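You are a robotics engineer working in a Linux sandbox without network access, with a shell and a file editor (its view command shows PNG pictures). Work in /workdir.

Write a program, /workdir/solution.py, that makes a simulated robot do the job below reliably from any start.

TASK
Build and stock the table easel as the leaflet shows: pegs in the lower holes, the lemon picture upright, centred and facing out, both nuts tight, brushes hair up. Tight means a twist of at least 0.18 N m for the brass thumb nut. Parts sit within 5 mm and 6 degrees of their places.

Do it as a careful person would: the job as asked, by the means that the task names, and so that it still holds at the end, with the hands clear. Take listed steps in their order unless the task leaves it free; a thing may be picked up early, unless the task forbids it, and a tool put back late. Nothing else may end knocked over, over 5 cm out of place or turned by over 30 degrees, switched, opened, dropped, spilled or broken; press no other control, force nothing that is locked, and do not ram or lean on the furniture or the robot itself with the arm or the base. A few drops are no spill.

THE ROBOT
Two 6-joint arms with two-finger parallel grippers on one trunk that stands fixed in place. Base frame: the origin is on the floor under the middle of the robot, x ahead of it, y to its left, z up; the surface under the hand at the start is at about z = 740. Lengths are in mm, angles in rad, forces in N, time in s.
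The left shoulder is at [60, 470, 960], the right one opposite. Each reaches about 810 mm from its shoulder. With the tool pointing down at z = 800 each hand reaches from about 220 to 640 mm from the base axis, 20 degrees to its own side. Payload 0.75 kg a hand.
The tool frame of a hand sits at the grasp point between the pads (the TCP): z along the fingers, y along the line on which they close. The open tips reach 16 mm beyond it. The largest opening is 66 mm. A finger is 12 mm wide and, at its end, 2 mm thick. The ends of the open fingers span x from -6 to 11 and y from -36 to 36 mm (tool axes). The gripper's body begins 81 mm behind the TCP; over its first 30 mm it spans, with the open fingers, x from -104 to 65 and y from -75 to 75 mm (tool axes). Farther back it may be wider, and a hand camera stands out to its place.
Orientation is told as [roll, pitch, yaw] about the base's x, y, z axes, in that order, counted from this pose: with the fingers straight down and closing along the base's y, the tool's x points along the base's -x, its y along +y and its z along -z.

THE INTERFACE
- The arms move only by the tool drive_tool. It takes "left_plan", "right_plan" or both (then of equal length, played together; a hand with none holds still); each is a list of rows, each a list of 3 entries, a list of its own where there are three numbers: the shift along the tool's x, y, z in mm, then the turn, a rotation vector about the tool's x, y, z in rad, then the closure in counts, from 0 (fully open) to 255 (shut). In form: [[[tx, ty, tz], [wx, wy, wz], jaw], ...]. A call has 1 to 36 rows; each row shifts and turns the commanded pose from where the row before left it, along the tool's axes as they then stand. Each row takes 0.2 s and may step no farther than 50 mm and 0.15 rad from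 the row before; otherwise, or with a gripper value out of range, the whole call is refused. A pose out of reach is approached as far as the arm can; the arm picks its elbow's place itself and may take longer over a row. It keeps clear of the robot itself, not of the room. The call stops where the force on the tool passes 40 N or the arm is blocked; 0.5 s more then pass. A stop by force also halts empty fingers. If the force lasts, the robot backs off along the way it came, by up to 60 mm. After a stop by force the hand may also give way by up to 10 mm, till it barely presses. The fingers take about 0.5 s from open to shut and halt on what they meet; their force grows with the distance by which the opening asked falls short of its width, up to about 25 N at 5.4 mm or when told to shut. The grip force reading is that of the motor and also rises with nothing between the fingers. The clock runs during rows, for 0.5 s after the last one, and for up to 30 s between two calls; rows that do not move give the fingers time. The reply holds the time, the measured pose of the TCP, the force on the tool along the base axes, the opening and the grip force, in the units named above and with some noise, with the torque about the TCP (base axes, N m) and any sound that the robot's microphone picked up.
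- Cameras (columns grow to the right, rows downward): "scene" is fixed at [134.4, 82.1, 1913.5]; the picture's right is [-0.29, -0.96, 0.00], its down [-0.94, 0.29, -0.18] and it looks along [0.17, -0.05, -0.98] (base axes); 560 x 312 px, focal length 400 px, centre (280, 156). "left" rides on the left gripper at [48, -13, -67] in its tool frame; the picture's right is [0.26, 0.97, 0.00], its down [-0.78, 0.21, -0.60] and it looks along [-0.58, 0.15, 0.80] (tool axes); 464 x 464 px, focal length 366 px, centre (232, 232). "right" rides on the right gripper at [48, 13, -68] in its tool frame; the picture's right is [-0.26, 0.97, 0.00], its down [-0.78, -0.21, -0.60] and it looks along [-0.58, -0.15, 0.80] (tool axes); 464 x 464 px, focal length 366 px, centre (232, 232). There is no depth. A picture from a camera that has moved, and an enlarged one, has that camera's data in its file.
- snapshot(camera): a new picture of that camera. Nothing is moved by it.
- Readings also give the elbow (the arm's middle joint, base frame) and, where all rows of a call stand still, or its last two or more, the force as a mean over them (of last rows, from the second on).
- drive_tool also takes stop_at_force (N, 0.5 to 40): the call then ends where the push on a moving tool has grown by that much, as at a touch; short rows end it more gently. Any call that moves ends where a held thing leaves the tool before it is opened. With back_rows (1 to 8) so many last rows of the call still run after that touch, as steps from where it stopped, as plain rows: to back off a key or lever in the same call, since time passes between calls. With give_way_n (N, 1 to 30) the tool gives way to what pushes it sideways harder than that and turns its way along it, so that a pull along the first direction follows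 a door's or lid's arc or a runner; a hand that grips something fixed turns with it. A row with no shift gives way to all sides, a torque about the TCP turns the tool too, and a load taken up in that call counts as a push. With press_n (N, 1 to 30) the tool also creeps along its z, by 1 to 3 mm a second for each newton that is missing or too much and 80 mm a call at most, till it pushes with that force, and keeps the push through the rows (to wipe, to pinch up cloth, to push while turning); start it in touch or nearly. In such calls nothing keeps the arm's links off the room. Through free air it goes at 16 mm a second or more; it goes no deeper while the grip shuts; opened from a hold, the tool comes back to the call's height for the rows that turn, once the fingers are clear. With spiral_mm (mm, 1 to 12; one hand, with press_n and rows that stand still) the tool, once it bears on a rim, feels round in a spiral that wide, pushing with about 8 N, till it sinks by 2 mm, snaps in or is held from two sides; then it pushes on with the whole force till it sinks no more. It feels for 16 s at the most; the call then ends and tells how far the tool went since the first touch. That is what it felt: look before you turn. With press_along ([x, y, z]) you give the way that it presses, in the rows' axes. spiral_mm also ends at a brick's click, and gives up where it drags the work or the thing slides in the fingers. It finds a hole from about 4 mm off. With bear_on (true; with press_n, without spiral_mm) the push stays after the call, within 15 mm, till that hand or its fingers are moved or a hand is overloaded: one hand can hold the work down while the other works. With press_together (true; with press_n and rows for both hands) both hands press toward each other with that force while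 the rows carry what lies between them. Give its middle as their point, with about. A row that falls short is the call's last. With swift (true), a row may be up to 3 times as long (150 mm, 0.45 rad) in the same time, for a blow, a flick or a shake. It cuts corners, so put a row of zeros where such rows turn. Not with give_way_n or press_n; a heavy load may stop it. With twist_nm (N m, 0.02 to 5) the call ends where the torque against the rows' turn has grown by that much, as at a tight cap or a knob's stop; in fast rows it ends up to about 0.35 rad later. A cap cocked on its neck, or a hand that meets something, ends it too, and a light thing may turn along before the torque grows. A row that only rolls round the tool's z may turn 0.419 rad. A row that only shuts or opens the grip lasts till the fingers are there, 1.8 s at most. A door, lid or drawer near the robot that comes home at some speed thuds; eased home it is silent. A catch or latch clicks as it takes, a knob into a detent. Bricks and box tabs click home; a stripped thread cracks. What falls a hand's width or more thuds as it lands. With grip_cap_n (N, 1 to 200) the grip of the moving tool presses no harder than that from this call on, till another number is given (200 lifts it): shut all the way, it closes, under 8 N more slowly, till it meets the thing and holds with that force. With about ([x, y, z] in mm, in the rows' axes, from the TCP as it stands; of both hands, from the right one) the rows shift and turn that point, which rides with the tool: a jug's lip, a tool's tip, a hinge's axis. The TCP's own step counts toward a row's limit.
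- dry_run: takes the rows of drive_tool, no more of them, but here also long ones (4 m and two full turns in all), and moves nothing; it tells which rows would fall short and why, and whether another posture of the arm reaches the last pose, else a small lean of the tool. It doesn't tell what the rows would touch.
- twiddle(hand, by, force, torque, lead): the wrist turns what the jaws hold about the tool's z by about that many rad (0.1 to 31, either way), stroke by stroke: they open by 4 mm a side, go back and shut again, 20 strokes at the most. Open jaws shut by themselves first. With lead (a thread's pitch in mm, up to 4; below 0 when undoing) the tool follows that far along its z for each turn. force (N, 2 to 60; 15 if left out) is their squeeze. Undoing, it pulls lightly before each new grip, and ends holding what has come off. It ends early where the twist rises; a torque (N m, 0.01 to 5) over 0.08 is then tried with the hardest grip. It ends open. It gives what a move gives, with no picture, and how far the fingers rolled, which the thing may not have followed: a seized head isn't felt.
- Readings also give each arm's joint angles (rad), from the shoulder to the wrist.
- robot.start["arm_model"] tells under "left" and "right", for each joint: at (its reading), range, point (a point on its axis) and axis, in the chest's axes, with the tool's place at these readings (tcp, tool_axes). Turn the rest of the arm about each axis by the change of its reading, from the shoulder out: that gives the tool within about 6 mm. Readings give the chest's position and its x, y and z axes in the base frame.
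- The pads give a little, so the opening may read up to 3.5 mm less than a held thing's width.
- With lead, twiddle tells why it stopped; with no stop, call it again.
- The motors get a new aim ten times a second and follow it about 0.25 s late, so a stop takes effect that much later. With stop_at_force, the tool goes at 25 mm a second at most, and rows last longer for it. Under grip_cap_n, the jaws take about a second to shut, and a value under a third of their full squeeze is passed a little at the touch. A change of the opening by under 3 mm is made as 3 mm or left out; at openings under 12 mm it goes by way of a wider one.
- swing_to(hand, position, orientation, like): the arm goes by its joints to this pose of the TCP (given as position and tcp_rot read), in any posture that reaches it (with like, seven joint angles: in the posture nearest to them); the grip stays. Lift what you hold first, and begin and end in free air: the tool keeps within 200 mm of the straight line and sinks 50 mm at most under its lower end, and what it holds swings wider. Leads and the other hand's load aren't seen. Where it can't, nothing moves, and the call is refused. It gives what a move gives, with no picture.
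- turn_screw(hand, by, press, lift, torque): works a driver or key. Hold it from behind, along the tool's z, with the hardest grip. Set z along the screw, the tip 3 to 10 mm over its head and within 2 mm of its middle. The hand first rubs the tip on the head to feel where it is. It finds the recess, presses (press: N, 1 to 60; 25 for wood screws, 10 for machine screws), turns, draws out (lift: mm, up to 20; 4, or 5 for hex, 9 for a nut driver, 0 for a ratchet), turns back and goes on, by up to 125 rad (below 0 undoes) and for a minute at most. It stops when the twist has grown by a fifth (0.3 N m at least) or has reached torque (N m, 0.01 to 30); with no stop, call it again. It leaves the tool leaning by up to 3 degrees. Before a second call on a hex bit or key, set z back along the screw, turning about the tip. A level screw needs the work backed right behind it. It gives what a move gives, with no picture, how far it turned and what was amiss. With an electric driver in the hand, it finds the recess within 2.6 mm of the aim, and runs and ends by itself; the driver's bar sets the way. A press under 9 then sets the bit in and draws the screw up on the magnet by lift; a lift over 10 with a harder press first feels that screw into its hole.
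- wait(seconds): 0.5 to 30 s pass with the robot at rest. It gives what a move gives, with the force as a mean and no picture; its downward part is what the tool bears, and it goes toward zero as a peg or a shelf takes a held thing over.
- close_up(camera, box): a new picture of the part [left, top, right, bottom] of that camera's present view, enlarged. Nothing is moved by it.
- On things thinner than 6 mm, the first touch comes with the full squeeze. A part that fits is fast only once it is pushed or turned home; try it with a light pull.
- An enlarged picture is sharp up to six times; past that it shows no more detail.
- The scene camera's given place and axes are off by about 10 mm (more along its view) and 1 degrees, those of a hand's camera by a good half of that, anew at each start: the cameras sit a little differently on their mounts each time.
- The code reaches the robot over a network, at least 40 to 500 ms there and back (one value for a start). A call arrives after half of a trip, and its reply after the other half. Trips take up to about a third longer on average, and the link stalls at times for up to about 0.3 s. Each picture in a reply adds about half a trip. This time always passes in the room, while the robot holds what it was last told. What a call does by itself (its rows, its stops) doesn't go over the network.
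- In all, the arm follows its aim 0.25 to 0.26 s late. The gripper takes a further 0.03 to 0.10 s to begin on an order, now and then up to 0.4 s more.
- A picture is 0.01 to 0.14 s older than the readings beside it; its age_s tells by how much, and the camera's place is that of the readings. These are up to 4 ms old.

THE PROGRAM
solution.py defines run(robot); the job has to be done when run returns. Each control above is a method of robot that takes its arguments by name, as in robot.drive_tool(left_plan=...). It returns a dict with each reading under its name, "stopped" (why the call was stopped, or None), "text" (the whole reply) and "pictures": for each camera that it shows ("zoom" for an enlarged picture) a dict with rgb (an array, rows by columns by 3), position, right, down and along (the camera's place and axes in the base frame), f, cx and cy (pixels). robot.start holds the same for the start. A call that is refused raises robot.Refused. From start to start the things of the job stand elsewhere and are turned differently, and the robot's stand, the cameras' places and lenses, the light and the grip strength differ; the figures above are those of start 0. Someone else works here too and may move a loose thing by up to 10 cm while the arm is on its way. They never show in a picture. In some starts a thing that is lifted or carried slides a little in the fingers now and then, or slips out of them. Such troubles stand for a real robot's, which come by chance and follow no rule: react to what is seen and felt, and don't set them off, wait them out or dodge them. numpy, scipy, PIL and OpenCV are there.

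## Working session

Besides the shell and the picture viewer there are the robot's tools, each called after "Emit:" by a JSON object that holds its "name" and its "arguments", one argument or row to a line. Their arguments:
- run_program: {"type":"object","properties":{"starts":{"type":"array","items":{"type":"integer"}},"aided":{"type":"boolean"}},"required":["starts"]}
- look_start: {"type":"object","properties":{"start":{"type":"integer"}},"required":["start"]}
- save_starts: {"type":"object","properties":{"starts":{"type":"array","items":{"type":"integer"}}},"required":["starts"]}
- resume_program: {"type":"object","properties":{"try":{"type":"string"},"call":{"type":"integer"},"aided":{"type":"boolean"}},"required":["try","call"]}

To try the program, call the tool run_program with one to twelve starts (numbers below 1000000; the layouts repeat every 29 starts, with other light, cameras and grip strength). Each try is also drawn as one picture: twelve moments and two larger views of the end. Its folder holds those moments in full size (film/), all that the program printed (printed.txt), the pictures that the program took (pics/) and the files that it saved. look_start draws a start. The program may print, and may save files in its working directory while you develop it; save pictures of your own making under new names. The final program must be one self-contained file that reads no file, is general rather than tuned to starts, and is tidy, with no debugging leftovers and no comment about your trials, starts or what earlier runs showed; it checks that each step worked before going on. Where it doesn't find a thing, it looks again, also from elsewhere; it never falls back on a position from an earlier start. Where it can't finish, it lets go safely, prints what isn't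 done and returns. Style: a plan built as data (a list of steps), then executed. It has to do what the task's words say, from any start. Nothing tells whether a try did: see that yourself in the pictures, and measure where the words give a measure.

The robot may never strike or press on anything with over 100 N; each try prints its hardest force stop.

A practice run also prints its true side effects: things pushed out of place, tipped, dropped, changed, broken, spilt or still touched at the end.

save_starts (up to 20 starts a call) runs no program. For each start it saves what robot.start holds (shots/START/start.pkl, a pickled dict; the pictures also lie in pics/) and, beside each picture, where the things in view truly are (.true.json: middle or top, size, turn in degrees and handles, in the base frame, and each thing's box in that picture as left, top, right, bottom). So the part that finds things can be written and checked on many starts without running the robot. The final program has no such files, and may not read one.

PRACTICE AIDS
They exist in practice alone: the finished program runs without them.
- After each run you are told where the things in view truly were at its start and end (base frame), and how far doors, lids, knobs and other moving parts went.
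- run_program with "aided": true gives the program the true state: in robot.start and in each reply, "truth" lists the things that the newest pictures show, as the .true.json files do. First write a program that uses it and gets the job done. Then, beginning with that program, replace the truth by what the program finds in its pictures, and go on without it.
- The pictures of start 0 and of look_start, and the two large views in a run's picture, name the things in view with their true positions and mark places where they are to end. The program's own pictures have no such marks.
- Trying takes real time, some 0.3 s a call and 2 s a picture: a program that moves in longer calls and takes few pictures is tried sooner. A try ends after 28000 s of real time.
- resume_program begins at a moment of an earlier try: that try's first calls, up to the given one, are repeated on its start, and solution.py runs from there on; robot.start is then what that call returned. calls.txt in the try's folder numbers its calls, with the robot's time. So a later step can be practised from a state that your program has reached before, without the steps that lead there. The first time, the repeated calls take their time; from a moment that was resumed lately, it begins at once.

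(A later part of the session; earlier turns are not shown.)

```bash
cd /workdir; cat src/a_geometry.py src/b_shapes.py
```

```text
"""Builds and stocks the table easel with two arms.

Every thing has a solid model. One Kalman filter holds the poses of the things and of the cameras together
with the errors of the joints, and is fed by fitting the models' edges to pictures. Grasps and paths are
chosen against these models, and the steps of PLAN are then carried out and checked one after the other.
Lengths are in mm, angles in rad; poses are 4 x 4 matrices.
"""
import copy
import itertools
from dataclasses import dataclass, replace

import cv2
import numpy as np
from scipy.ndimage import gaussian_filter1d
from scipy.sparse.csgraph import dijkstra
from scipy.spatial import ConvexHull
from scipy.spatial.transform import Rotation

# ---------------------------------------------------------------- poses

X, Y, Z = np.eye(3)
DOWN = np.diag([-1.0, 1.0, -1.0])
TABLE_Z = 740.0


class Trouble(Exception):
    """A step did not go as it should."""


class Stopped(Trouble):
    """The robot ended a move early."""


def norm(v):
    return np.linalg.norm(v, axis=-1)


def unit(v):
    return np.asarray(v, float) / norm(v)[..., None]


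def pose(rot=np.eye(3), place=(0, 0, 0)):
    T = np.eye(4)
    T[:3, :3], T[:3, 3] = rot, place
    return T


def shift(*place):
    return pose(place=np.ravel(place))


def turn(axis, angle):
    return pose(Rotation.from_rotvec(np.asarray(axis, float) * angle).as_matrix())


def turn_about(point, axis, angle):
    return shift(point) @ turn(axis, angle) @ shift(-np.asarray(point))


def inv(T):
    return pose(T[:3, :3].T, -T[:3, :3].T @ T[:3, 3])


def move(T, points):
    return np.asarray(points, float) @ T[:3, :3].T + T[:3, 3]


def nudge(T, step):
    """T after a shift and a turn along its own axes."""
    return T @ pose(Rotation.from_rotvec(step[3:]).as_matrix(), step[:3])


def gap(A, B):
    """The step that nudges A onto B."""
    D = inv(A) @ B
    return np.r_[D[:3, 3], Rotation.from_matrix(D[:3, :3]).as_rotvec()]


def between(A, B, spacing=8.0):
    """Poses on the straight way from A to B, both included."""
    step = gap(A, B)
    count = int(max(norm(step[:3]), 150 * norm(step[3:])) / spacing) + 2
    return np.array([nudge(A, step * s) for s in np.linspace(0, 1, count)])


def adjoint(T):
    R = T[:3, :3]
    return np.block([[R, np.cross(T[:3, 3], R.T).T], [np.zeros((3, 3)), R]])


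def angle_between(a, b):
    return np.arctan2(norm(np.cross(a, b)), np.sum(a * b, -1))


def swing(a, b):
    """The least turn that takes direction a to direction b."""
    axis = np.cross(a, b)
    if norm(axis) < 1e-9:
        axis = np.cross(a, X if abs(unit(a)[0]) < 0.9 else Y)
    return turn(unit(axis), angle_between(a, b))


def heading(v):
    return np.arctan2(v[1], v[0])


# ---------------------------------------------------------------- kinematics

SIDES = {'left': 1.0, 'right': -1.0}
UPPER_ARM, FOREARM, HAND = np.array([59.55, 0.0, 300.0]), 300.0, 199.8
JOINT_LOW = np.array([-1.5, -1.3, 0.42, -2.95, 0.22, -2.95])
JOINT_HIGH = np.array([1.9, 1.15, 2.85, 2.95, 1.85, 2.95])


def shoulder(side):
    return np.array([60.0, 470.0 * side, 960.0])


def hinge(axis, angle):
    """Stacked turns about the y (1) or z (2) axis."""
    i, j = (axis + 1) % 3, (axis + 2) % 3
    T = np.broadcast_to(np.eye(4), np.shape(angle) + (4, 4)).copy()
    T[..., i, i] = T[..., j, j] = np.cos(angle)
    T[..., j, i] = np.sin(angle)
    T[..., i, j] = -T[..., j, i]
    return T


def chain(side, q):
    """The frames of the six joints and of the tool, for one posture or a stack of them."""
    frames = [shift(shoulder(side)) @ hinge(2, -side * q[..., 0])]
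    frames.append(frames[-1] @ hinge(1, q[..., 1]))
    frames.append(frames[-1] @ shift(UPPER_ARM) @ hinge(1, q[..., 2]))
    frames.append(frames[-1] @ shift(0, 0, FOREARM) @ hinge(2, -side * q[..., 3]))
    frames.append(frames[-1] @ hinge(1, q[..., 4]))
    frames.append(frames[-1] @ hinge(2, -side * q[..., 5]))
    return frames + [frames[-1] @ shift(0, 0, HAND)]


def forward(side, q):
    return chain(side, q)[-1]


def screws(side, q):
    """The tool's twist in the base frame for each joint's turn."""
    frames = chain(side, q)[:6]
    axes = np.array([F[:3, 1] if j in (1, 2, 4) else -side * F[:3, 2] for j, F in enumerate(frames)])
    return np.c_[np.cross([F[:3, 3] for F in frames], axes), axes].T


def inverse(side, T):
    """Joint angles for a tool pose or a stack of them; NaN where it is out of reach."""
    wrist = T[..., :3, 3] - HAND * T[..., :3, 2] - shoulder(side)
    waist = np.arctan2(wrist[..., 1], wrist[..., 0])
    length, crook = norm(UPPER_ARM), np.arctan2(UPPER_ARM[0], UPPER_ARM[2])
    cosine = (norm(wrist) ** 2 - length ** 2 - FOREARM ** 2) / (2 * length * FOREARM)
    bend = np.arccos(np.where(np.abs(cosine) < 1, cosine, np.nan))
    lift = np.arctan2(norm(wrist[..., :2]), wrist[..., 2])
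    lift = lift - np.arctan2(FOREARM * np.sin(bend), length + FOREARM * cosine)
    M = hinge(1, -lift - bend) @ hinge(2, -waist) @ T
    return np.stack([-side * waist, lift - crook, bend + crook, -side * np.arctan2(M[..., 1, 2], M[..., 0, 2]),
                     np.arccos(np.clip(M[..., 2, 2], -1, 1)), -side * np.arctan2(M[..., 2, 1], -M[..., 2, 0])], -1)


def slack(q):
    """How far a posture is from the nearest bound of the joints; below 0 when beyond it."""
    return np.nan_to_num(np.minimum(q - JOINT_LOW, JOINT_HIGH - q).min(-1), nan=-1.0)


# ---------------------------------------------------------------- solid models

# Brightness and two hues of each colour (see tone), counted from the table's, and how much they vary.
COLOURS = {
    'table': ((0, 0, 0), (0.18, 0.05, 0.05)),
    'wood': ((0.13, 0.36, 0.29), (0.2, 0.1, 0.1)),
    'dark': ((-0.23, 0.44, 0.19), (0.13, 0.1, 0.09)),
    'white': ((0.25, 0.16, -0.08), (0.17, 0.06, 0.1)),
    'brass': ((0, 0.33, 0.7), (0.22, 0.14, 0.3)),
    'yellow': ((0.12, 0.38, 1.0), (0.2, 0.14, 0.26)),
    'green': ((-0.12, -0.22, 0.27), (0.2, 0.12, 0.1)),
    'teal': ((-0.25, -0.39, -0.46), (0.25, 0.16, 0.15)),
    'red': ((-0.13, 0.95, 0.4), (0.2, 0.25, 0.16)),
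    'blue': ((-0.08, -0.05, -0.65), (0.2, 0.15, 0.22)),
    'print': ((0.15, 0.2, 0.15), (0.3, 0.15, 0.45)),
    'hair': ((-0.25, 0.65, 0.65), (0.18, 0.2, 0.25)),
    'black': ((-0.4, 0.16, -0.11), (0.2, 0.06, 0.08))}
PAINTS = {colour: k for k, colour in enumerate(COLOURS)}
TONES, TONE_SPREADS = np.array(list(COLOURS.values()), np.float32).transpose(1, 0, 2)


def box(xs, ys, zs):
    return np.array(list(itertools.product(xs, ys, zs)), float)


def lathe(profile, at=(0, 0), count=24):
    """Points of a turned shape from (height, radius) pairs."""
    angle = np.arange(count) * 2 * np.pi / count
    ring = np.c_[np.cos(angle), np.sin(angle)]
    return np.vstack([np.c_[at + radius * 1.005 * ring, np.full(count, z)] for z, radius in profile])


class Solid:
    """The convex hull of some points, less its holes."""

    def __init__(self, points, colour='black', holes=()):
        self.points, self.colour = np.array(points, float), colour
        self.holes = [Solid(hole) for hole in holes]
        hull = ConvexHull(self.points)
        planes, self.triangles = hull.equations, hull.simplices
        first = np.unique(np.round(planes, 4) + 0.0, axis=0, return_index=True)[1]
        self.normals, self.offsets = planes[first, :3], planes[first, 3]
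        edges = np.array([(*np.delete(corners, k), i, j) for i, corners in enumerate(hull.simplices)
                          for k, j in enumerate(hull.neighbors[i])
                          if i < j and planes[i, :3] @ planes[j, :3] < 0.99999])
        self.edges, self.faces = self.points[edges[:, :2]], planes[edges[:, 2:], :3]
        self.sharp = np.sum(self.faces[:, 0] * self.faces[:, 1], 1) < 0.6
        self.low, self.high = self.points.min(0), self.points.max(0)
        self.middle = (self.low + self.high) / 2
        self.radius = norm(self.points - self.middle).max()

    def span(self, origin, rays):
        """Where rays enter and leave the hull, and the face that they enter by."""
        slope = rays @ self.normals.T
        slope[np.abs(slope) < 1e-9] = 1e-9
        reach = -(self.normals @ origin + self.offsets) / slope
        entry = np.where(slope < 0, reach, -1e9)
        return entry.max(1), np.where(slope > 0, reach, 1e9).min(1), entry.argmax(1)

    def distance(self, points):
        """A lower bound of the points' distances from the hull; below 0 inside."""
        beyond = np.maximum(self.low - points, points - self.high)
        outside = np.where(beyond.max(1) > 0, norm(np.maximum(beyond, 0)), -1e9)
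        return np.maximum((points @ self.normals.T + self.offsets).max(1), outside)

    def skin(self, spacing):
        """Points spread over the hull."""
        patches = []
        for corners in self.points[self.triangles]:
            count = int(2 * norm(corners - np.roll(corners, 1, 0)).max() / spacing) + 1
            a, b = np.triu_indices(count + 1)
            patches.append(np.c_[a, b - a, count - b] @ corners / count)
        points = np.vstack([self.points] + patches)
        return points[np.unique(np.floor(points / spacing + 0.37), axis=0, return_index=True)[1]]


class Shape:
    """Solids that move together. Its symmetry about z is 1, 2 or, for a turned shape, 0."""

    def __init__(self, solids, symmetry=1):
        self.solids, self.symmetry, self.colour = solids, symmetry, solids[0].colour
        self.points = np.vstack([solid.points for solid in solids])
        self.low, self.high = self.points.min(0), self.points.max(0)
        self.middle = (self.low + self.high) / 2
        self.radius = norm(self.points - self.middle).max()

    def skin(self, spacing):
        return np.vstack([solid.skin(spacing) for solid in self.solids])


def symmetries(shape, count):
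    count = shape.symmetry or count
    return hinge(2, np.arange(count) * 2 * np.pi / count)


# The easel's frame leans back. Its origin is midway between the floors of the sockets, its z along the posts.
PLATE_Z, TRAY_Z, SOCKET_DEPTH = 18.0, 38.0, 32.5
EASEL = shift(10.2, 50, 51.4) @ turn(Y, np.radians(8.3)) @ shift(0, 0, -SOCKET_DEPTH)
POSTS = {'upright 1': -70.0, 'upright 2': 70.0}
WELLS = {'yellow': (-52, -100), 'green': (-52, -150), 'teal': (1, -125), 'red': (55, -100), 'blue': (55, -150)}
POST_LENGTH, STUD_TOP, PEG_HOLE, HOLDER_FLOOR = 235.3, 261.0, 55.3, 6.0


def base_shape():
    radii = {'yellow': 15.85, 'green': 15.85, 'teal': 23.6, 'red': 5.35, 'blue': 5.35}
    rings = {'yellow': 21.2, 'green': 21.2, 'red': 11, 'blue': 11}
    sockets = [move(EASEL, box((-7.4, 7.4), (y - 11.4, y + 11.4), (0, SOCKET_DEPTH))) for y in POSTS.values()]
    wells = [lathe([(PLATE_Z + 1, radii[name]), (TRAY_Z, radii[name])], at) for name, at in WELLS.items()]
    return Shape([Solid(box((-75, 75), (-175, 175), (3.8, PLATE_Z - 0.3)), 'wood'),
                  Solid(move(EASEL, box((-18.8, 18.8), (-100, 100), (-10, SOCKET_DEPTH))), 'wood', sockets),
                  Solid(box((-74, 74), (-174, -76.1), (PLATE_Z - 0.5, TRAY_Z)), 'wood', wells)]
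                 + [Solid(lathe([(TRAY_Z, r), (TRAY_Z + 0.1, r)], WELLS[name]), name) for name, r in rings.items()])


def upright_shape():
    wood = np.vstack([box((-7, 7), (-11, 11), (1.4, POST_LENGTH - 1.4)), box((-5.4, 5.4), (-9.4, 9.4), (0, POST_LENGTH))])
    bores = [lathe([(-7, 4.35), (7, 4.35)], (z, 0))[:, ::-1] for z in (PEG_HOLE, PEG_HOLE + 40)]
    stud = lathe([(POST_LENGTH, 2.9), (STUD_TOP, 2.9)], count=16)
    return Shape([Solid(wood, 'wood', bores), Solid(stud, 'brass')], 2)


def slots(zs):
    return [box((-8, 8), (y - 12, y + 12), zs) for y in (-70, 70)]


def turned(*pieces):
    return Shape([Solid(lathe(profile), colour, [lathe(bore) for bore in bores])
                  for colour, profile, *bores in pieces], 0)


def pot_shape(colour):
    return turned((colour, [(0, 15.2), (30, 15.3)]), (colour, [(30, 16.1), (40, 16.1)]))


def brush_shape(colour):
    """Its bright ferrule mirrors the table."""
    return turned((colour, [(0, 3), (25, 4), (60, 5.2), (88, 5.9), (95.5, 5.8)]), ('table', [(95.5, 5.8), (132, 4.3)]),
                  ('hair', [(132, 4.2), (137, 4.7), (144, 3.2), (150.5, 0.5)]))


SHAPES = {
    'base': base_shape(),
    'leaflet': Shape([Solid(np.vstack([box((-73, -71), (-210, 210), (0,)), box((71, 73), (-210, 210), (266,))]), 'white')]),
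    'canvas': Shape([Solid(box((-8, 8), (-90, 90), (0, 130)), 'white')]),
    'holder': Shape([Solid(box((-29.5, 29.5), (-59.5, 59.5), (0, HOLDER_FLOOR)), 'white')]
                    + [Solid(box(xs, (-60, 60), (0, 24)), 'white') for xs in ((-30, -8.7), (8.7, 30))], 2),
    'rack': Shape([Solid(box((-30, 30), (-85, 85), (0, 24)), 'white',
                         [lathe([(4, 4.5), (24, 4.5)], (0, y)) for y in (-60, -20, 20, 60)])], 2),
    'ledge': Shape([Solid(box((-36, 16), (-105, 105), (0, 13.8)), 'wood', slots((0, 13.8))),
                    Solid(box((-36, -29), (-105, 105), (13.8, 20.5)), 'wood')]),
    'upright': upright_shape(),
    'rail': Shape([Solid(box((-12, 12), (-92, 92), (0, 13.8)), 'wood',
                         [lathe([(0, 4), (13.8, 4)], (0, y)) for y in (-70, 70)])], 2),
    'clamp': Shape([Solid(box((-32.8, 16), (-95, 95), (8, 19.6)), 'dark', slots((8, 19.6)))]
                   + [Solid(box(xs, (-45, 45), (0, 8)), 'dark') for xs in ((-32.8, -26.5), (10, 16))]),
    'cup': turned(('teal', [(0, 21), (56, 25.1)], [(3, 19.2), (56, 23.1)])),
    'yellow pot': pot_shape('yellow'),
    'green pot': pot_shape('green'),
    'red brush': brush_shape('red'),
    'blue brush': brush_shape('blue'),
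    'nut': turned(('brass', [(5, 13), (15.6, 13)], [(5, 3.3), (15.6, 3.3)]),
                  ('brass', [(0, 9), (5, 9)], [(0, 3.3), (5, 3.3)])),
    'peg': turned(('dark', [(18, 7), (45, 7), (46, 6.2)]), ('dark', [(0, 2.6), (1.3, 3.9), (18, 3.9)])),
}
CANVAS_IN_HOLDER = Shape(SHAPES['canvas'].solids
                         + [Solid(solid.points - HOLDER_FLOOR * Z, 'white') for solid in SHAPES['holder'].solids], 2)

PAD = np.array([3.7, 0.0, 8.0])
WIDEST = 66.0
FINGER_TIP = np.array([(x, y, 16) for x in (-1.5, 9) for y in (0, 1.5)]
                      + [(x, y, -10) for x in (-12, 16.5) for y in (2.5, 13)], float)
FINGER_ROOT = np.vstack([FINGER_TIP[4:], box((-24, 27), (5.5, 26), (-42,)), box((-31, 33), (7, 28), (-56,)),
                         box((-22, 25), (8, 28), (-78,))])
MOUNT = np.array([(x, y, z) for y in (-23, 23)
                  for x, z in ((-108, -97), (-118, -120), (-75, -143), (-40, -139), (-40, -113), (-62, -111))], float)


def hand_pieces(side):
    """The hulls of a gripper without its fingers, in the tool frame."""
    return [box((-23, 24), (-77, 77), (-105, -76)), box((20, 62), (-30 * side, 0), (-98, -74)),
            box((-42, 14), (-23, 23), (-140, -88)), MOUNT, box((-32, 32), (-32, 32), (-225, -140))]


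def swollen(points, by):
    return (points[:, None] + by * np.vstack([np.eye(3), -np.eye(3)])).reshape(-1, 3)


FINGERS = {sign: Shape([Solid(swollen(piece, 1.2) * (1, sign, 1)) for piece in (FINGER_TIP, FINGER_ROOT)])
           for sign in (1, -1)}
HANDS = {side: Shape([Solid(piece) for piece in hand_pieces(side)]) for side in SIDES.values()}
UPPER_LINK = Shape([Solid(box((-35, 35), (-50, 50), (-50, 335))), Solid(box((0, 95), (-50, 50), (265, 335))),
                    Solid(box((-70, 70), (-70, 70), (-70, 50)))])
LOWER_LINK = Shape([Solid(box((-32, 32), (-42, 42), (-30, FOREARM)))])
```

```bash
cd /workdir; cat src/c_vision.py src/d_belief.py
```

```text
# ---------------------------------------------------------------- fitting models to pictures

def tone(rgb):
    """Brightness and two hues, all as logarithms, so that a camera's gains only shift them."""
    level = np.log(np.asarray(rgb, np.float32) + 12)
    red, green, blue = np.moveaxis(level, -1, 0)
    return np.stack([level.mean(-1) * 0.6, red - green, (red + green) / 2 - blue], -1)


class Picture:
    """An image with its lens and the camera that took it."""

    def __init__(self, camera, rgb, focal, centre):
        self.camera, self.rgb, self.focal, self.centre = camera, rgb, focal, np.array(centre) - 0.5
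        self.size = np.array(rgb.shape[1::-1])
        self.blurred = {}

    def pixels(self, points):
        return points[..., :2] / np.maximum(points[..., 2:], 1e-3) * self.focal + self.centre

    def rays(self, pixels):
        return unit(np.c_[(pixels - self.centre) / self.focal, np.ones(len(pixels))])

    def holds(self, pixels, margin=0):
        return ((pixels > margin) & (pixels < self.size - 1 - margin)).all(-1)

    def sample(self, pixels, blur=1):
        if blur not in self.blurred:
            self.blurred[blur] = cv2.GaussianBlur(self.rgb.astype(np.float32), (0, 0), 0.8 * blur)
        pixels = pixels.astype(np.float32)
        return cv2.remap(self.blurred[blur], pixels[..., 0], pixels[..., 1], cv2.INTER_LINEAR,
                         borderMode=cv2.BORDER_REPLICATE)


IN_HOLE = -0.5


def cast(origin, rays, placed):
    """Depth, paint, shade and index of the placed shape that each ray meets first."""
    depth, shades = np.full(len(rays), 1e6), np.full(len(rays), np.nan)
    paint, who = np.zeros(len(rays), int), np.full(len(rays), -1)
    for k, (shape, T) in enumerate(placed):
        middle = move(T, shape.middle) - origin
        near = np.flatnonzero(middle @ middle - (rays @ middle) ** 2 < shape.radius ** 2)
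        if not len(near):
            continue
        start, along = (origin - T[:3, 3]) @ T[:3, :3], rays[near] @ T[:3, :3]
        for solid in shape.solids:
            middle = solid.middle - start
            close = middle @ middle - (along @ middle) ** 2 < solid.radius ** 2
            if not close.any():
                continue
            entry, leave, face = solid.span(start, along[close])
            shade = 0.2 * (solid.normals[face] @ T[2, :3] - 1)
            for hole in solid.holes:
                first, last, _ = hole.span(start, along[close])
                through = (first <= entry + 0.01) & (last > entry)
                entry, shade = np.where(through, last, entry), np.where(through, IN_HOLE, shade)
            met = (entry < leave - 0.01) & (entry > 0) & (entry < depth[near[close]])
            i = near[close][met]
            depth[i], paint[i], shades[i], who[i] = entry[met], PAINTS[solid.colour], shade[met], k
    return depth, paint, shades, who


@dataclass
class Outline:
    """Points on a shape's visible edges: where they should show, and how they move with its pose."""
    pixels: np.ndarray
    across: np.ndarray
    contrast: np.ndarray
    slopes: np.ndarray
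    scale: float
    outward: np.ndarray = None

    @property
    def grain(self):
        """How many pixels an edge may be off."""
        return np.hypot(0.4, 0.12 * self.scale)

    @property
    def weight(self):
        """What each point counts for, since neighbours err together."""
        return min(30 / len(self.pixels), 0.5) / self.grain ** 2

    def weights(self, trust):
        """The same as a matrix, for points trusted that much, allowing that the shape looks swollen or shrunk."""
        each = self.weight * trust
        common = each * self.outward
        return np.diag(each) - np.outer(common, common) / (common @ self.outward + (1.5 * self.grain) ** -2)


def outline(picture, C, shape, T, others, count=240):
    """The outline of a shape at T among others, seen from C; None where too little of it shows."""
    local = inv(C) @ T
    eye, edges = inv(local)[:3, 3], []
    for solid in shape.solids:
        facing = np.sum((eye - solid.edges[:, :1]) * solid.faces, 2) > 0
        edges.append(solid.edges[(facing[:, 0] != facing[:, 1]) | (facing.all(1) & solid.sharp)])
        edges += [hole.edges[hole.sharp] for hole in solid.holes]
    edges = np.vstack(edges)
    lengths = norm(edges[:, 1] - edges[:, 0])
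    run = (np.arange(8 * count) + 0.5) / (8 * count) * lengths.sum()
    ends = np.cumsum(lengths)
    k = np.searchsorted(ends, run)
    along = (edges[k, 1] - edges[k, 0]) / lengths[k, None]
    points = edges[k, 1] - along * (ends[k] - run)[:, None]
    seen = move(local, points)
    pixels = picture.pixels(seen)
    tangent = picture.pixels(move(local, points + 0.1 * along)) - pixels
    i = np.flatnonzero((seen[:, 2] > 15) & picture.holds(pixels, 4) & (norm(tangent) * seen[:, 2] > 0.025 * picture.focal))
    i = i[np.sort(np.unique(np.floor(pixels[i] / 2) @ (1, 4096), return_index=True)[1])]
    if len(i) < 10:
        return None
    i = i[np.unique(np.linspace(0, len(i) - 1, 2 * count).astype(int))]
    points, seen, pixels, across = points[i], seen[i], pixels[i], unit(tangent[i])[:, ::-1] * (1, -1)
    rays = picture.rays(np.vstack([pixels - 1.2 * across, pixels + 1.2 * across])) @ C[:3, :3].T
    depth, paint, shade, who = (a.reshape(2, -1) for a in cast(C[:3, 3], rays, [(shape, T)] + others))
    beyond, leeway = depth - norm(seen), 1.5 + 6 * norm(seen) / picture.focal
    contrast = np.diff(TONES[paint] + shade[..., None] * X, axis=0)[0]
    contrast[(paint == PAINTS['brass']).any(0) & (norm(contrast) > 0.07)] = np.nan
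    keep = ((beyond.min(0) > -leeway) & (np.abs(beyond).min(0) < leeway) & (who == 0).any(0)
            & ~(norm(contrast) < 0.07) & (paint != PAINTS['black']).all(0))
    if keep.sum() < 10:
        return None
    pull = np.c_[across, -np.sum(across * seen[:, :2], 1) / seen[:, 2]] * picture.focal / seen[:, 2:] @ local[:3, :3]
    return Outline(pixels[keep], across[keep], unit(contrast[keep]), np.c_[pull, np.cross(points, pull)][keep],
                   picture.focal / np.median(seen[keep, 2]), np.diff(1.0 * (who == 0), axis=0)[0, keep])


def responses(picture, line, reach, step=1):
    """Across each point of an outline: how well the picture shows its contrast there, and any contrast."""
    offsets = step * np.arange(-reach - 1, reach + 2)[None, :, None] * line.across[:, None]
    sideways = 1.5 * step * line.across[:, None, ::-1] * (1, -1)
    profile = sum(picture.sample(line.pixels[:, None] + offsets + k * sideways, step) for k in (-1, 0, 1)) / 3
    tones = tone(profile)
    change = (tones[:, 2:] - tones[:, :-2]) / 2
    match = np.sum(change * line.contrast[:, None], 2)
    score = np.where(np.isnan(match), 0.7 * norm(change), np.maximum(match, 0) ** 2 / (norm(change) + 1e-6))
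    return score, norm(profile[:, 2:] - profile[:, :-2])


def find_edges(picture, line, reach):
    """How many pixels off each point its edge is found, and how clearly."""
    score, raw = responses(picture, line, reach)
    offsets, rows = np.arange(-reach, reach + 1), np.arange(len(score))
    inner, peaks = score[:, 1:-1], np.zeros_like(score)
    peaks[:, 1:-1] = inner * ((inner >= score[:, :-2]) & (inner > score[:, 2:]))
    k = (np.sqrt(np.minimum(peaks, 0.12)) * np.exp(-0.5 * (offsets / (0.8 * reach)) ** 2)).argmax(1)
    clarity = np.clip((peaks[rows, k] - 0.008) / 0.025, 0, 1)
    k = np.clip(k, 2, len(offsets) - 3)
    k = k + np.stack([raw[rows, k - 1], raw[rows, k], raw[rows, k + 1]]).argmax(0) - 1
    a, b, c = raw[rows, k - 1], raw[rows, k], raw[rows, k + 1]
    return offsets[k] + np.clip((a - c) / (2 * np.minimum(a - 2 * b + c, -1e-6)), -1, 1), clarity


DRAWS = np.random.default_rng(0).standard_normal((2400, 6))


def search(picture, line, spread):
    """The step, within a spread of poses, that lays an outline best on the picture's edges."""
    thin = slice(None, None, len(line.pixels) // 120 + 1)
    line = Outline(line.pixels[thin], line.across[thin], line.contrast[thin], line.slopes[thin], line.scale)
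    J, prior = line.slopes, np.linalg.inv(spread)
    sway = np.sqrt(np.sum(J @ spread * J, 1).max())
    if sway < 1.2:
        return np.zeros(6)
    step = int(sway / 10) + 1
    reach = int(3.5 * sway / step) + 4
    score = np.minimum(responses(picture, line, reach, step)[0] / 0.05, 1)
    steps = DRAWS @ np.linalg.cholesky(spread).T * np.linspace(0, 1.5, len(DRAWS))[:, None] ** 0.3
    for width in np.geomspace(max(sway / step / 2.5, 1), 0.7, 4):
        smooth = gaussian_filter1d(score, width, axis=1) * (1 + width / 1.5) ** 0.7
        at = np.clip(np.rint(steps @ J.T / step).astype(int) + reach, 0, 2 * reach)
        merit = 40 * smooth[np.arange(len(J)), at].mean(1) - 0.5 * np.sum(steps @ prior * steps, 1)
        best = steps[np.argsort(-merit)[:24]]
        narrower = np.linalg.inv(prior + 3 * J.T @ J / len(J) / (width * step) ** 2)
        steps = np.vstack([best, np.repeat(best, 50, 0) + DRAWS[:1200] @ np.linalg.cholesky(narrower).T * 0.7])
    return best[0]


@dataclass
class Fit:
    """A pose found in a picture, the share of its outline's points that were seen there, and what that tells."""
    T: np.ndarray
    quality: float
    count: int
    information: np.ndarray


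def fit(picture, C, shape, T, others, spread, sought=None):
    """Fits a shape, believed to be at T with that covariance, to a picture; None if it doesn't show."""
    line = outline(picture, C, shape, T, others)
    if line is None:
        return None
    prior, step = np.linalg.inv(spread), search(picture, line, spread if sought is None else sought)
    for reach in (5, 4, 3):
        line = outline(picture, C, shape, nudge(T, step), others)
        if line is None:
            return None
        error, clarity = find_edges(picture, line, reach)
        J, more = line.slopes, np.zeros(6)
        for width in np.linspace(reach / 2, max(reach / 4, 1.5 * line.grain), 4):
            pull = J.T @ line.weights(clarity / (1 + ((error - J @ more) / width) ** 2) ** 2)
            information = pull @ J
            more = np.linalg.solve(information + prior, pull @ error - prior @ step)
        step = step + more
        if reach < 5 and np.abs(J @ more).max() < 0.4:
            break
    good = (clarity > 0.3) & (np.abs(error - J @ more) < 2 * line.grain)
    ways = (line.across @ np.array([np.cos(np.arange(12) * np.pi / 12), np.sin(np.arange(12) * np.pi / 12)])) ** 4
    worst = ((good @ ways + 3 * good.mean()) / (ways.sum(0) + 3)).min()
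    return Fit(nudge(T, step), (good.mean() + worst) / 2, len(good), information)


# ---------------------------------------------------------------- what is believed of the world

class Filter:
    """The joint covariance of all small errors. Its members keep the best guesses themselves."""
    SIZE = 180

    def __init__(self):
        self.P, self.members, self.used = np.zeros((self.SIZE, self.SIZE)), [], 0

    def enrol(self, member, count):
        member.slot = slice(self.used, self.used + count)
        self.used += count
        self.members.append(member)

    def reset(self, slot, covariance):
        self.P[slot], self.P[:, slot] = 0, 0
        self.P[slot, slot] = covariance

    def state(self):
        return self.P.copy(), [vars(member).copy() for member in self.members]

    def restore(self, state):
        self.P = state[0].copy()
        for member, saved in zip(self.members, state[1]):
            vars(member).update(saved)

    def spread(self, G):
        return G @ self.P @ G.T + np.diag([0.04] * 3 + [0.0004] * 3) ** 2

    def correct(self, G, step):
        change = self.P @ G.T @ np.linalg.solve(self.spread(G), step)
        for member in self.members:
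            member.absorb(change[member.slot])

    def narrowed(self, G, information):
        link = self.P @ G.T
        P = self.P - link @ np.linalg.solve(np.eye(6) + information @ self.spread(G), information) @ link.T
        return (P + P.T) / 2


class Frame:
    """A pose that is known roughly, in the base frame or riding on a parent."""

    def __init__(self, belief, name):
        self.belief, self.name, self.parent, self.local = belief, name, None, None
        belief.enrol(self, 6)

    @property
    def T(self):
        return self.local if self.parent is None else self.parent.T @ self.local

    def absorb(self, change):
        if self.local is not None:
            self.local = nudge(self.local, change)

    def slopes(self):
        """Its twist in the base frame for each error that the filter holds."""
        J = np.zeros((6, Filter.SIZE)) if self.parent is None else self.parent.slopes()
        J[:, self.slot] = adjoint(self.T)
        return J

    def covariance(self, sigmas, pivot):
        """That of shifts and turns along the axes of a pivot, told in its own axes."""
        A = adjoint(inv(self.T) @ pivot)
        return A @ np.diag(np.square(sigmas)) @ A.T

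    def put(self, T, sigmas, parent=None, pivot=None):
        self.parent, self.local = parent, T if parent is None else inv(parent.T) @ T
        self.belief.reset(self.slot, self.covariance(sigmas, shift(T[:3, 3]) if pivot is None else pivot))


def doubt(shifted, turned_by):
    return np.array([shifted] * 3 + [turned_by] * 3)


def flat_doubt(shifted, turned_by):
    return np.array([shifted, shifted, 0.15, 0.001, 0.001, turned_by])


def relative(frame, to):
    """How the filter's errors move a frame, in its own axes, as seen from another."""
    return adjoint(inv(frame.T)) @ (frame.slopes() - to.slopes())


class Thing(Frame):
    """A thing of the job or near it; until it is found it has no pose."""

    def __init__(self, belief, name, kind):
        super().__init__(belief, name)
        self.kind, self.shape, self.handled, self.play, self.quality = kind, SHAPES[kind], False, None, None
        self.last_seen = None

    def loosen(self, share=1.0):
        """Allows that it has moved by a share of its play."""
        play = self.covariance(doubt(2, 0.012), shift(self.middle)) if self.play is None else self.play
        self.belief.P[self.slot, self.slot] += share ** 2 * play

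    def lose(self):
        self.last_seen, self.parent, self.local = self.middle, None, None

    @property
    def found(self):
        return self.local is not None and (not isinstance(self.parent, Thing) or self.parent.found)

    @property
    def middle(self):
        return move(self.T, self.shape.middle)


class Joints:
    """An arm's true angles: the readings plus a fixed error, one that drifts with posture, and rounding."""
    FIXED, DRIFT, ROUNDING = np.array([0.02, 0.01, 0.012, 0.045, 0.03, 0.04]), 0.0018, 0.0005

    def __init__(self, belief, side, reading):
        self.belief, self.side, self.reading, self.errors = belief, side, reading, np.zeros((3, 6))
        belief.enrol(self, 18)
        belief.reset(self.slot, np.diag(np.r_[self.FIXED, [self.DRIFT] * 6, [self.ROUNDING] * 6] ** 2))

    @property
    def q(self):
        return self.reading + self.errors.sum(0)

    @property
    def T(self):
        return forward(self.side, self.q)

    def absorb(self, change):
        self.errors = self.errors + change.reshape(3, 6)

    def slopes(self):
        J = np.zeros((6, Filter.SIZE))
        J[:, self.slot] = np.tile(screws(self.side, self.q), 3)
        return J

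    def moved(self, reading):
        kept = np.exp(-norm(reading - self.reading) / 0.6)
        keep, P = np.repeat([1, kept, 0], 6), self.belief.P
        P[self.slot] *= keep[:, None]
        P[:, self.slot] *= keep
        P[self.slot, self.slot] += np.diag(np.repeat([0, self.DRIFT, self.ROUNDING], 6) ** 2 * (1 - keep ** 2))
        self.reading, self.errors = reading, self.errors * keep.reshape(3, 6)
```

```bash
cd /workdir; cat src/e_arm.py src/f_world.py
```

```text
# ---------------------------------------------------------------- driving an arm

def joint_reading(reply, name):
    return np.delete(np.array(reply[name + '_joint angles'], float), 2)


def told_pose(shot):
    u, _, v = np.linalg.svd(np.array([shot['right'], shot['down'], shot['along']]).T)
    return pose(u @ v, shot['position'])


def hand_spheres(side):
    """Points with radii that cover a gripper and, apart from it, one finger."""
    def cover(pieces):
        skins = [Solid(points).skin(spacing) for points, spacing, _ in pieces]
        return np.vstack([np.c_[skin, np.full(len(skin), piece[2])] for skin, piece in zip(skins, pieces)])
    return (cover([(piece, 16, 4) for piece in hand_pieces(side)]),
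            cover([(FINGER_TIP, 5, 0), (FINGER_ROOT, 11, 1.5)]))


class Arm:
    """An arm with its gripper and camera. It offsets each command by the joints' sag and friction."""
    PARKED = np.array([-0.9, -0.5, 1.7, 0.0, 1.5, 0.0])
    MASSES = ((1, 0.8, (20, 0, 200)), (2, 0.7, (0, 0, 160)), (5, 0.9, (0, 0, 90)))
    SOFTNESS = np.array([0, 2.75, 2.55, 9, 4.5, 0]) / 1000
    FRICTION = np.array([4, 12, 6.5, 4, 4, 5]) / 1000
    GRAIN = np.array([0.1] * 3 + [np.radians(0.01)] * 3)  # the robot rounds each row to this

    def __init__(self, world, name):
        self.world, self.name, self.side = world, name, SIDES[name]
        start = world.robot.start
        self.joints = Joints(world.belief, self.side, joint_reading(start, name))
        self.camera = Frame(world.belief, name)
        self.camera.put(told_pose(start['pictures'][name]), doubt(5, 0.008), self.joints)
        self.hand, self.finger = hand_spheres(self.side)
        self.width, self.jaw, self.load, self.held_width = start[name + '_grip_width'], 0, None, None
        self.way, self.turned_at, self.learned, self.trust = np.ones(6, int), None, np.zeros((2, 6)), 0
        self.sent, self.aim, self.views = None, None, 0

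    @property
    def q(self):
        return self.joints.q

    @property
    def T(self):
        return self.joints.T

    def placed(self, q=None, opening=None):
        """Its links and fingers as placed shapes."""
        frames, opening = chain(self.side, self.q if q is None else q), opening or self.width
        return ([(UPPER_LINK, frames[1]), (LOWER_LINK, frames[2]), (HANDS[self.side], frames[6])]
                + [(FINGERS[sign], frames[6] @ shift(0, sign * opening / 2, 0)) for sign in (1, -1)])

    def spheres(self, postures, opening):
        """Centres, for each posture, and radii of spheres that cover the arm."""
        frames, finger = chain(self.side, postures), self.finger + (0, opening / 2, 0, 0)
        links = [(6, np.vstack([self.hand, finger, finger * (1, -1, 1, 1)])),
                 (2, np.array([(0, 0, z, 46.0) for z in range(0, 301, 30)])),
                 (1, np.array([(0, 0, z, 55.0) for z in range(180, 301, 40)]))]
        centres = [points[:, :3] @ frames[k][:, :3, :3].transpose(0, 2, 1) + frames[k][:, None, :3, 3]
                   for k, points in links]
        return np.concatenate(centres, 1), np.concatenate([points[:, 3] for _, points in links])

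    def sag(self, q):
        frames, S, torque = chain(self.side, q), screws(self.side, q), np.zeros(6)
        for k, mass, centre in self.MASSES:
            torque[:k + 1] += 9.8e-3 * mass * (S[:3].T + np.cross(S[3:].T, move(frames[k], centre)))[:k + 1, 2]
        return self.SOFTNESS * torque

    def lag(self, q):
        """How far a command has to lie beyond joints that have come to rest."""
        return self.sag(q) + self.learned[(self.way + 1) // 2, range(6)]

    def excess(self):
        return self.sent - self.joints.reading - self.joints.errors[2] - self.lag(self.q)

    def learn(self):
        """Corrects the lag by where the last free move ended, as far as the readings and pictures tell."""
        used = (self.way + 1) // 2, range(6)
        self.learned[used], self.trust = np.clip(self.learned[used] + self.trust * self.excess(), -0.016, 0.016), 0

    def anchor(self):
        """Makes the commanded pose known by naming it."""
        q = self.joints.reading + self.sag(self.q)
        T = forward(self.side, q)
        try:
            self.world.call('swing_to', hand=self.name, position=T[:3, 3].tolist(), like=np.insert(q, 2, 0).tolist(),
                            orientation=Rotation.from_matrix(T[:3, :3] @ DOWN).as_euler('xyz').tolist())
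        except self.world.robot.Refused:
            pass
        self.sent, self.aim, self.trust = q, T, 0

    def send(self, commands, **options):
        rows, longer = [], 3 if options.get('swift') else 1
        for T in forward(self.side, np.array(commands)):
            step = gap(self.aim, T)
            parts = int(max(norm(step[:3]) / 49, norm(step[3:]) / 0.148) / longer) + 1
            for here in [nudge(self.aim, step * (k + 1) / parts) for k in range(parts)]:
                row = np.rint(gap(self.aim, here) / self.GRAIN) * self.GRAIN
                self.aim = nudge(self.aim, row)
                rows.append([row[:3].tolist(), row[3:].tolist(), self.jaw])
        self.sent = commands[-1]
        for k in range(0, len(rows), 36):
            stopped = self.world.call('drive_tool', **{self.name + '_plan': rows[k:k + 36]}, **options)['stopped']
            if stopped:
                self.anchor()
                raise Stopped(f'the {self.name} arm was {stopped}')

    def commands(self, path, pace):
        """Those that lead through the postures of a path by at most pace mm a row."""
        tools, turns = forward(self.side, path), np.abs(np.diff(path, axis=0))
        strides = np.maximum(norm(np.diff(tools[:, :3, 3], axis=0)), 260 * norm(turns))
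        run = np.r_[0, np.cumsum(strides + 1e-6)]
        for count in itertools.count(1):
            ramp = np.minimum(np.minimum(np.arange(count) + 1, count - np.arange(count)), max(1, min(pace / 8, 4)))
            if run[-1] * ramp.max() / ramp.sum() <= pace:
                break
        stops = np.r_[0, np.cumsum(ramp)] / ramp.sum() * run[-1]
        postures = np.array([np.interp(stops, run, column) for column in path.T]).T
        commands = []
        for k, q in enumerate(postures):
            ahead = postures[k:] - q
            change = ahead[(np.abs(ahead) > 0.0015).argmax(0), range(6)]
            way = np.where(change != 0, np.sign(change), self.way).astype(int)
            self.way, self.turned_at = way, np.where(way != self.way, q, self.turned_at)
            commands.append(q - self.joints.errors[:2].sum(0) + self.lag(q) + self.FRICTION * self.way)
        return commands + commands[-1:]

    def follow(self, *legs, pace=35.0, touching=False, **options):
        """Moves through the postures of some legs, at one pace or at one for each leg."""
        self.learn()
        commands, start, self.turned_at, paces = [], self.q, self.q, np.resize(pace, len(legs))
        for leg, pace in zip(legs, paces):
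            path = np.vstack([start, leg])
            commands, start = commands + self.commands(path, pace), path[-1]
        commands += commands[-1:] * int(pace < 15) + [commands[-1] - self.FRICTION * self.way]
        self.send(commands, swift=bool(paces.max() > 40), **options)
        if np.abs(self.excess()).max() > 0.09:
            self.anchor()
            raise Trouble(f'the {self.name} arm did not get where it was sent')
        self.trust = (0.25 if pace > 25 else 0.45) * (self.way * (start - self.turned_at) > 0.005) * (not touching)

    def straight(self, start, T):
        path = inverse(self.side, between(start, T))
        if slack(path).min() < -0.09 or np.abs(np.diff(np.vstack([self.q, path]), axis=0)).max() > 0.5:
            raise Trouble(f'the {self.name} arm cannot go straight there')
        return path

    def go(self, T, pace=12.0, touching=False):
        """Takes the tool to a pose in a straight line."""
        self.follow(self.straight(self.T, T)[1:], pace=pace, touching=touching)

    def run_up(self, T, back):
        """Comes to a pose from a little way back, so that all joints have taken up their slack for going on."""
        path = self.straight(shift(back) @ T, T)
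        run = path[-1] - path[0]
        way = np.where(np.abs(run) > 0.0005, np.sign(run), self.way)
        run = way * np.maximum(way * run, 0.008)
        self.follow([path[-1] - run], [path[-1] - run / 4], path[-1:], pace=5)

    def off_by(self, T):
        step = gap(self.T, T)
        return max(norm(step[:3]), 80 * norm(step[3:]))

    def settle(self, T, back, within=1.3):
        """Goes to a pose and tries again, from a little way back, until the readings agree."""
        self.go(T)
        for _ in range(3):
            if self.off_by(T) > within:
                self.run_up(T, back)

    def open(self, width):
        self.jaw = int(round(255 * (1 - np.clip(width, 0, WIDEST) / WIDEST)))
        self.send([self.sent])

    def shut(self, force):
        self.learn()
        self.jaw = 255
        self.send([self.sent] * 2, grip_cap_n=force)


# ---------------------------------------------------------------- the world: looking and keeping clear

THINGS = {'base': 'base', 'leaflet': 'leaflet', 'canvas': 'canvas', 'holder': 'holder', 'rack': 'rack',
          'ledge': 'ledge', 'upright 1': 'upright', 'upright 2': 'upright', 'rail': 'rail', 'clamp': 'clamp',
          'cup': 'cup', 'yellow pot': 'yellow pot', 'green pot': 'green pot', 'red brush': 'red brush',
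          'blue brush': 'blue brush', 'nut 1': 'nut', 'nut 2': 'nut', 'peg 1': 'peg', 'peg 2': 'peg'}
PLATFORM = Shape([Solid(box((-200, 170), (-900, 900), (600, 845)))]
                 + [Solid(box((-20, 140), (y - 80, y + 80), (845, 1010))) for y in (-470, 470)])
UNSEEN = Shape([Solid(box((200, 1100), (-900, 900), (TABLE_Z, TABLE_Z + 160)))])
SEEN = 0.48


class World:
    """The robot, the things on the table and what the pictures tell of them."""

    def __init__(self, robot):
        self.robot, self.belief, self.random = robot, Filter(), np.random.default_rng(0)
        self.arms = [Arm(self, name) for name in SIDES]
        self.things = {name: Thing(self.belief, name, kind) for name, kind in THINGS.items()}
        self.lenses = {name: Picture(None, shot['rgb'], shot['f'], (shot['cx'], shot['cy']))
                       for name, shot in robot.start['pictures'].items()}
        self.table, self.surveyed, self.done = np.array([(450.0, 0.0), (451.0, 1.0)]), False, []

    def __getitem__(self, name):
        return self.things[name]

    def other(self, arm):
        return self.arms[arm is self.arms[0]]

    def holder_of(self, thing):
        return next((arm for arm in self.arms if arm.load is thing), None)

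    def swap(self, one, other):
        self.things[one], self.things[other] = self[other], self[one]
        self[one].name, self[other].name = one, other

    def relocate(self, thing, T):
        """Notes that a thing has been taken from where it rested."""
        if self['holder'].parent is thing:
            self['holder'].put(self['holder'].T, flat_doubt(4, 0.04))
        thing.parent, thing.local = None, T

    def call(self, control, **arguments):
        reply = getattr(self.robot, control)(**arguments)
        for arm in self.arms:
            if arm.name + '_joint angles' in reply:
                reading, arm.width = joint_reading(reply, arm.name), reply[arm.name + '_grip_width']
                if arm.name + '_plan' in arguments or np.abs(reading - arm.joints.reading).max() > 1e-4:
                    arm.joints.moved(reading)
        return reply

    def placed(self, without=()):
        return [(thing.shape, thing.T) for thing in self.things.values() if thing.found and thing not in without]

    def backdrop(self, without=()):
        """All that a camera may see."""
        top = Shape([Solid(box(*self.table.T, (TABLE_Z - 30, TABLE_Z)), 'table')])
        return self.placed(without) + [(top, np.eye(4))] + [part for arm in self.arms for part in arm.placed()]

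    def window(self, camera, C, points):
        """The part of a camera's view, as left, top, right and bottom, that shows some points enlarged."""
        lens = self.lenses[camera.name]
        pixels = np.clip(lens.pixels(move(inv(C), points)), 0, lens.size)
        share = np.clip(((np.ptp(pixels, axis=0) + 16) / lens.size).max(), 1 / 4, 1)
        corner = np.clip((pixels.min(0) + pixels.max(0) - share * lens.size) / 2, 0, (1 - share) * lens.size)
        return np.rint(np.r_[corner, corner + share * lens.size]).astype(int).tolist()

    def shoot(self, camera, window=None):
        if window is None or window[2] - window[0] > 0.8 * self.lenses[camera.name].size[0]:
            shot = self.call('snapshot', camera=camera.name)['pictures'][camera.name]
        else:
            shot = self.call('close_up', camera=camera.name, box=window)['pictures']['zoom']
        return Picture(camera, shot['rgb'], shot['f'], (shot['cx'], shot['cy']))

    def fit(self, picture, thing, sought=None):
        spread = self.belief.spread(relative(thing, picture.camera))
        found = fit(picture, picture.camera.T, thing.shape, thing.T, self.backdrop([thing]), spread, sought)
        return found if found and found.count >= 22 else None

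    def measure(self, picture, thing, sought=None):
        """Corrects the belief by a thing's edges in a picture. Gives the fit, or None if the thing is hidden."""
        for again in (True, True, False):
            found = self.fit(picture, thing, sought)
            if not found or found.quality < SEEN:
                return found
            G, step = relative(thing, picture.camera), gap(thing.T, found.T)
            self.belief.correct(G, step)
            if not again or norm(step[:3]) < 4 and norm(step[3:]) < 0.03:
                self.belief.P = self.belief.narrowed(G, found.information)
                return found

    def track(self, pictures, thing):
        """Measures a thing in some pictures and allows for a jolt if that fits them clearly better. Tells for each
        picture whether the thing was seen, or None if it was hidden."""
        before, outcomes = self.belief.state(), []
        for jolt, order in ((0, 1), (1, 1), (1, -1))[:len(pictures) + 1]:
            self.belief.restore(before)
            thing.loosen(jolt)
            fits = [self.measure(picture, thing) for picture in pictures[::order]][::order]
            if len(pictures) > 1:
                fits = [found and self.fit(picture, thing) for found, picture in zip(fits, pictures)]
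            if not jolt:
                weights = np.array([min(found.count, 80) if found else 1e-3 for found in fits])
            thing.quality = np.average([found.quality if found else 0.4 for found in fits], weights=weights)
            merit = thing.quality - 0.08 if jolt else max(thing.quality, SEEN)
            outcomes.append((merit, self.belief.state(), [found and found.quality >= SEEN for found in fits]))
            if merit > 0.85 or weights.max() < 30:
                break
        _, state, seen = max(outcomes, key=lambda outcome: outcome[0])
        self.belief.restore(state)
        note('    jolt', thing.name, [outcome[0] for outcome in outcomes]) if state is not outcomes[0][1] else 0  # note
        return seen

    def picture(self, camera, points=None):
        """A new picture, enlarged around the points if any are given."""
        return self.shoot(camera, None if points is None else self.window(camera, camera.T, points))

    def study(self, pictures, things):
        return {thing: self.track(pictures, thing) for thing in things if thing.found}

    def look(self, camera, things):
        return {thing: seen[0] for thing, seen in self.study([self.picture(camera)], things).items()}

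    def obstacles(self, arm, without=()):
        unseen = [] if self.surveyed else [(UNSEEN, np.eye(4))]
        return self.placed([arm.load, *without]) + self.other(arm).placed() + [(PLATFORM, np.eye(4))] + unseen


def clearance(points, radii, obstacles, floor=TABLE_Z, most=30.0):
    """For each set of spheres, its least distance from the table and the obstacles, up to a most."""
    least = np.minimum((points[..., 2] - radii).min(1) - floor, most)
    low, high = (points - radii[:, None]).min(1) - most, (points + radii[:, None]).max(1) + most
    for shape, T in obstacles:
        corners = move(T, box(*zip(shape.low, shape.high)))
        sets = np.flatnonzero(((low < corners.max(0)) & (high > corners.min(0))).all(1) & (least > -3))
        local = (points[sets] - T[:3, 3]) @ T[:3, :3]
        i, j = np.nonzero(np.maximum(shape.low - local, local - shape.high).max(2) - radii < least[sets, None])
        if len(i):
            distance = np.min([solid.distance(local[i, j]) for solid in shape.solids], 0)
            np.minimum.at(least, sets[i], distance - radii[j])
    return least


def arm_clearance(arm, postures, obstacles, opening=None, laden=False, floor=TABLE_Z):
    """The clearance of an arm, and of its load if laden, in each posture."""
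    points, radii = arm.spheres(postures, arm.width if opening is None else opening)
    if laden and arm.load:
        skin, tools = move(arm.load.local, SKINS[arm.load.kind]), forward(arm.side, postures)
        points = np.concatenate([points, skin @ tools[:, :3, :3].transpose(0, 2, 1) + tools[:, None, :3, 3]], 1)
        radii = np.r_[radii, np.zeros(len(skin))]
    return clearance(points, radii, obstacles, floor)


SKINS = {kind: shape.skin(max(6, shape.radius / 10)) for kind, shape in SHAPES.items()}
KEPT_UPRIGHT = ('cup', 'yellow pot', 'green pot')


def route(arm, goal, margin=18.0, sway=0.5):
    """Postures that take an arm to a goal posture clear of everything, by way of random ones if need be."""
    world, start = arm.world, arm.q
    obstacles, weights = world.obstacles(arm), np.array([550, 500, 400, 130, 220, 110])
    ends = arm_clearance(arm, np.array([start, goal]), obstacles, laden=True) - 1.5

    def lean(postures):
        if arm.load is None or arm.load.kind not in KEPT_UPRIGHT:
            return np.zeros(len(postures))
        return angle_between((forward(arm.side, postures) @ arm.load.local)[:, :3, 2], Z)

    def passable(postures):
        room = [end + 0.08 * norm((postures - q) * weights) for end, q in zip(ends, (start, goal))]
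        return ((arm_clearance(arm, postures, obstacles, laden=True) >= np.minimum(np.minimum(*room), margin))
                & (lean(postures) < lean(np.array([start, goal])).max() + sway))

    def leg(a, b):
        return np.linspace(a, b, int(norm((b - a) * weights) / 18) + 2)

    def around(q):
        """Postures above and behind one."""
        tools = [shift(0, 0, up) @ forward(arm.side, q) @ shift(0, 0, -back)
                 for up, back in ((70, 0), (180, 0), (320, 0), (0, 70), (80, 70), (200, 140))]
        return np.vstack([inverse(arm.side, np.array(tools)), q - np.outer((0.25, 0.55, 0.9), np.eye(6)[1])])

    nodes, verdicts = np.array([start, goal]), {}
    for spread in (0, 0.2, 0.3, 0.5, 0.5, 1, 1, 1.5, 2):
        extra = np.vstack([around(start), around(goal)])
        if spread:
            mixed = nodes[world.random.integers(len(nodes), size=(2, 30))]
            extra = mixed[0] + world.random.uniform(0, 0.5, (30, 1)) * (mixed[1] - mixed[0])
            extra += spread * (world.random.normal(0, (0.3, 0.25, 0.3, 0.5, 0.4, 0.5), (30, 6)) - (0, 0.3, 0, 0, 0, 0))
        extra = extra[slack(extra) > 0]
        nodes = np.vstack([nodes, extra[passable(extra)]]) if len(extra) else nodes
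        lengths = norm((nodes[:, None] - nodes) * weights) + 120
        for _ in range(80):
            failed = np.array([edge for edge, passed in verdicts.items() if not passed], int).reshape(-1, 2)
            blame = 15 * np.bincount(failed.ravel(), minlength=len(nodes))
            costs = lengths + blame + blame[:, None]
            costs[failed[:, 0], failed[:, 1]] = costs[failed[:, 1], failed[:, 0]] = np.inf
            before = dijkstra(costs, indices=1, return_predecessors=True)[1]
            if before[0] < 0:
                break
            way = [0]
            while way[-1] != 1:
                way.append(before[way[-1]])
            for i, j in zip(way, way[1:]):
                if (i, j) not in verdicts:
                    verdicts[i, j] = passable(leg(nodes[i], nodes[j])).all()
                if not verdicts[i, j]:
                    break
            else:
                return [leg(nodes[i], nodes[j]) for i, j in zip(way, way[1:])]
    raise Trouble(f'no way was found for the {arm.name} arm')


def drive(arm, legs):
    for leg in legs:
        arm.follow(leg[1:], pace=40.0 if arm.load else 80.0)


def travel(arm, goal):
    """Takes an arm to a posture; the other arm makes way if need be."""
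    other = arm.world.other(arm)
    if np.abs(goal - arm.q).max() > 0.02:
        try:
            legs = route(arm, goal)
        except Trouble:
            if not other.load:
                drive(other, route(other, Arm.PARKED))
            legs = route(arm, goal, 10.0, 1.2)
        drive(arm, legs)


def park(*arms):
    for arm in arms:
        if np.abs(Arm.PARKED - arm.q).max() > 0.15:
            travel(arm, Arm.PARKED)
```

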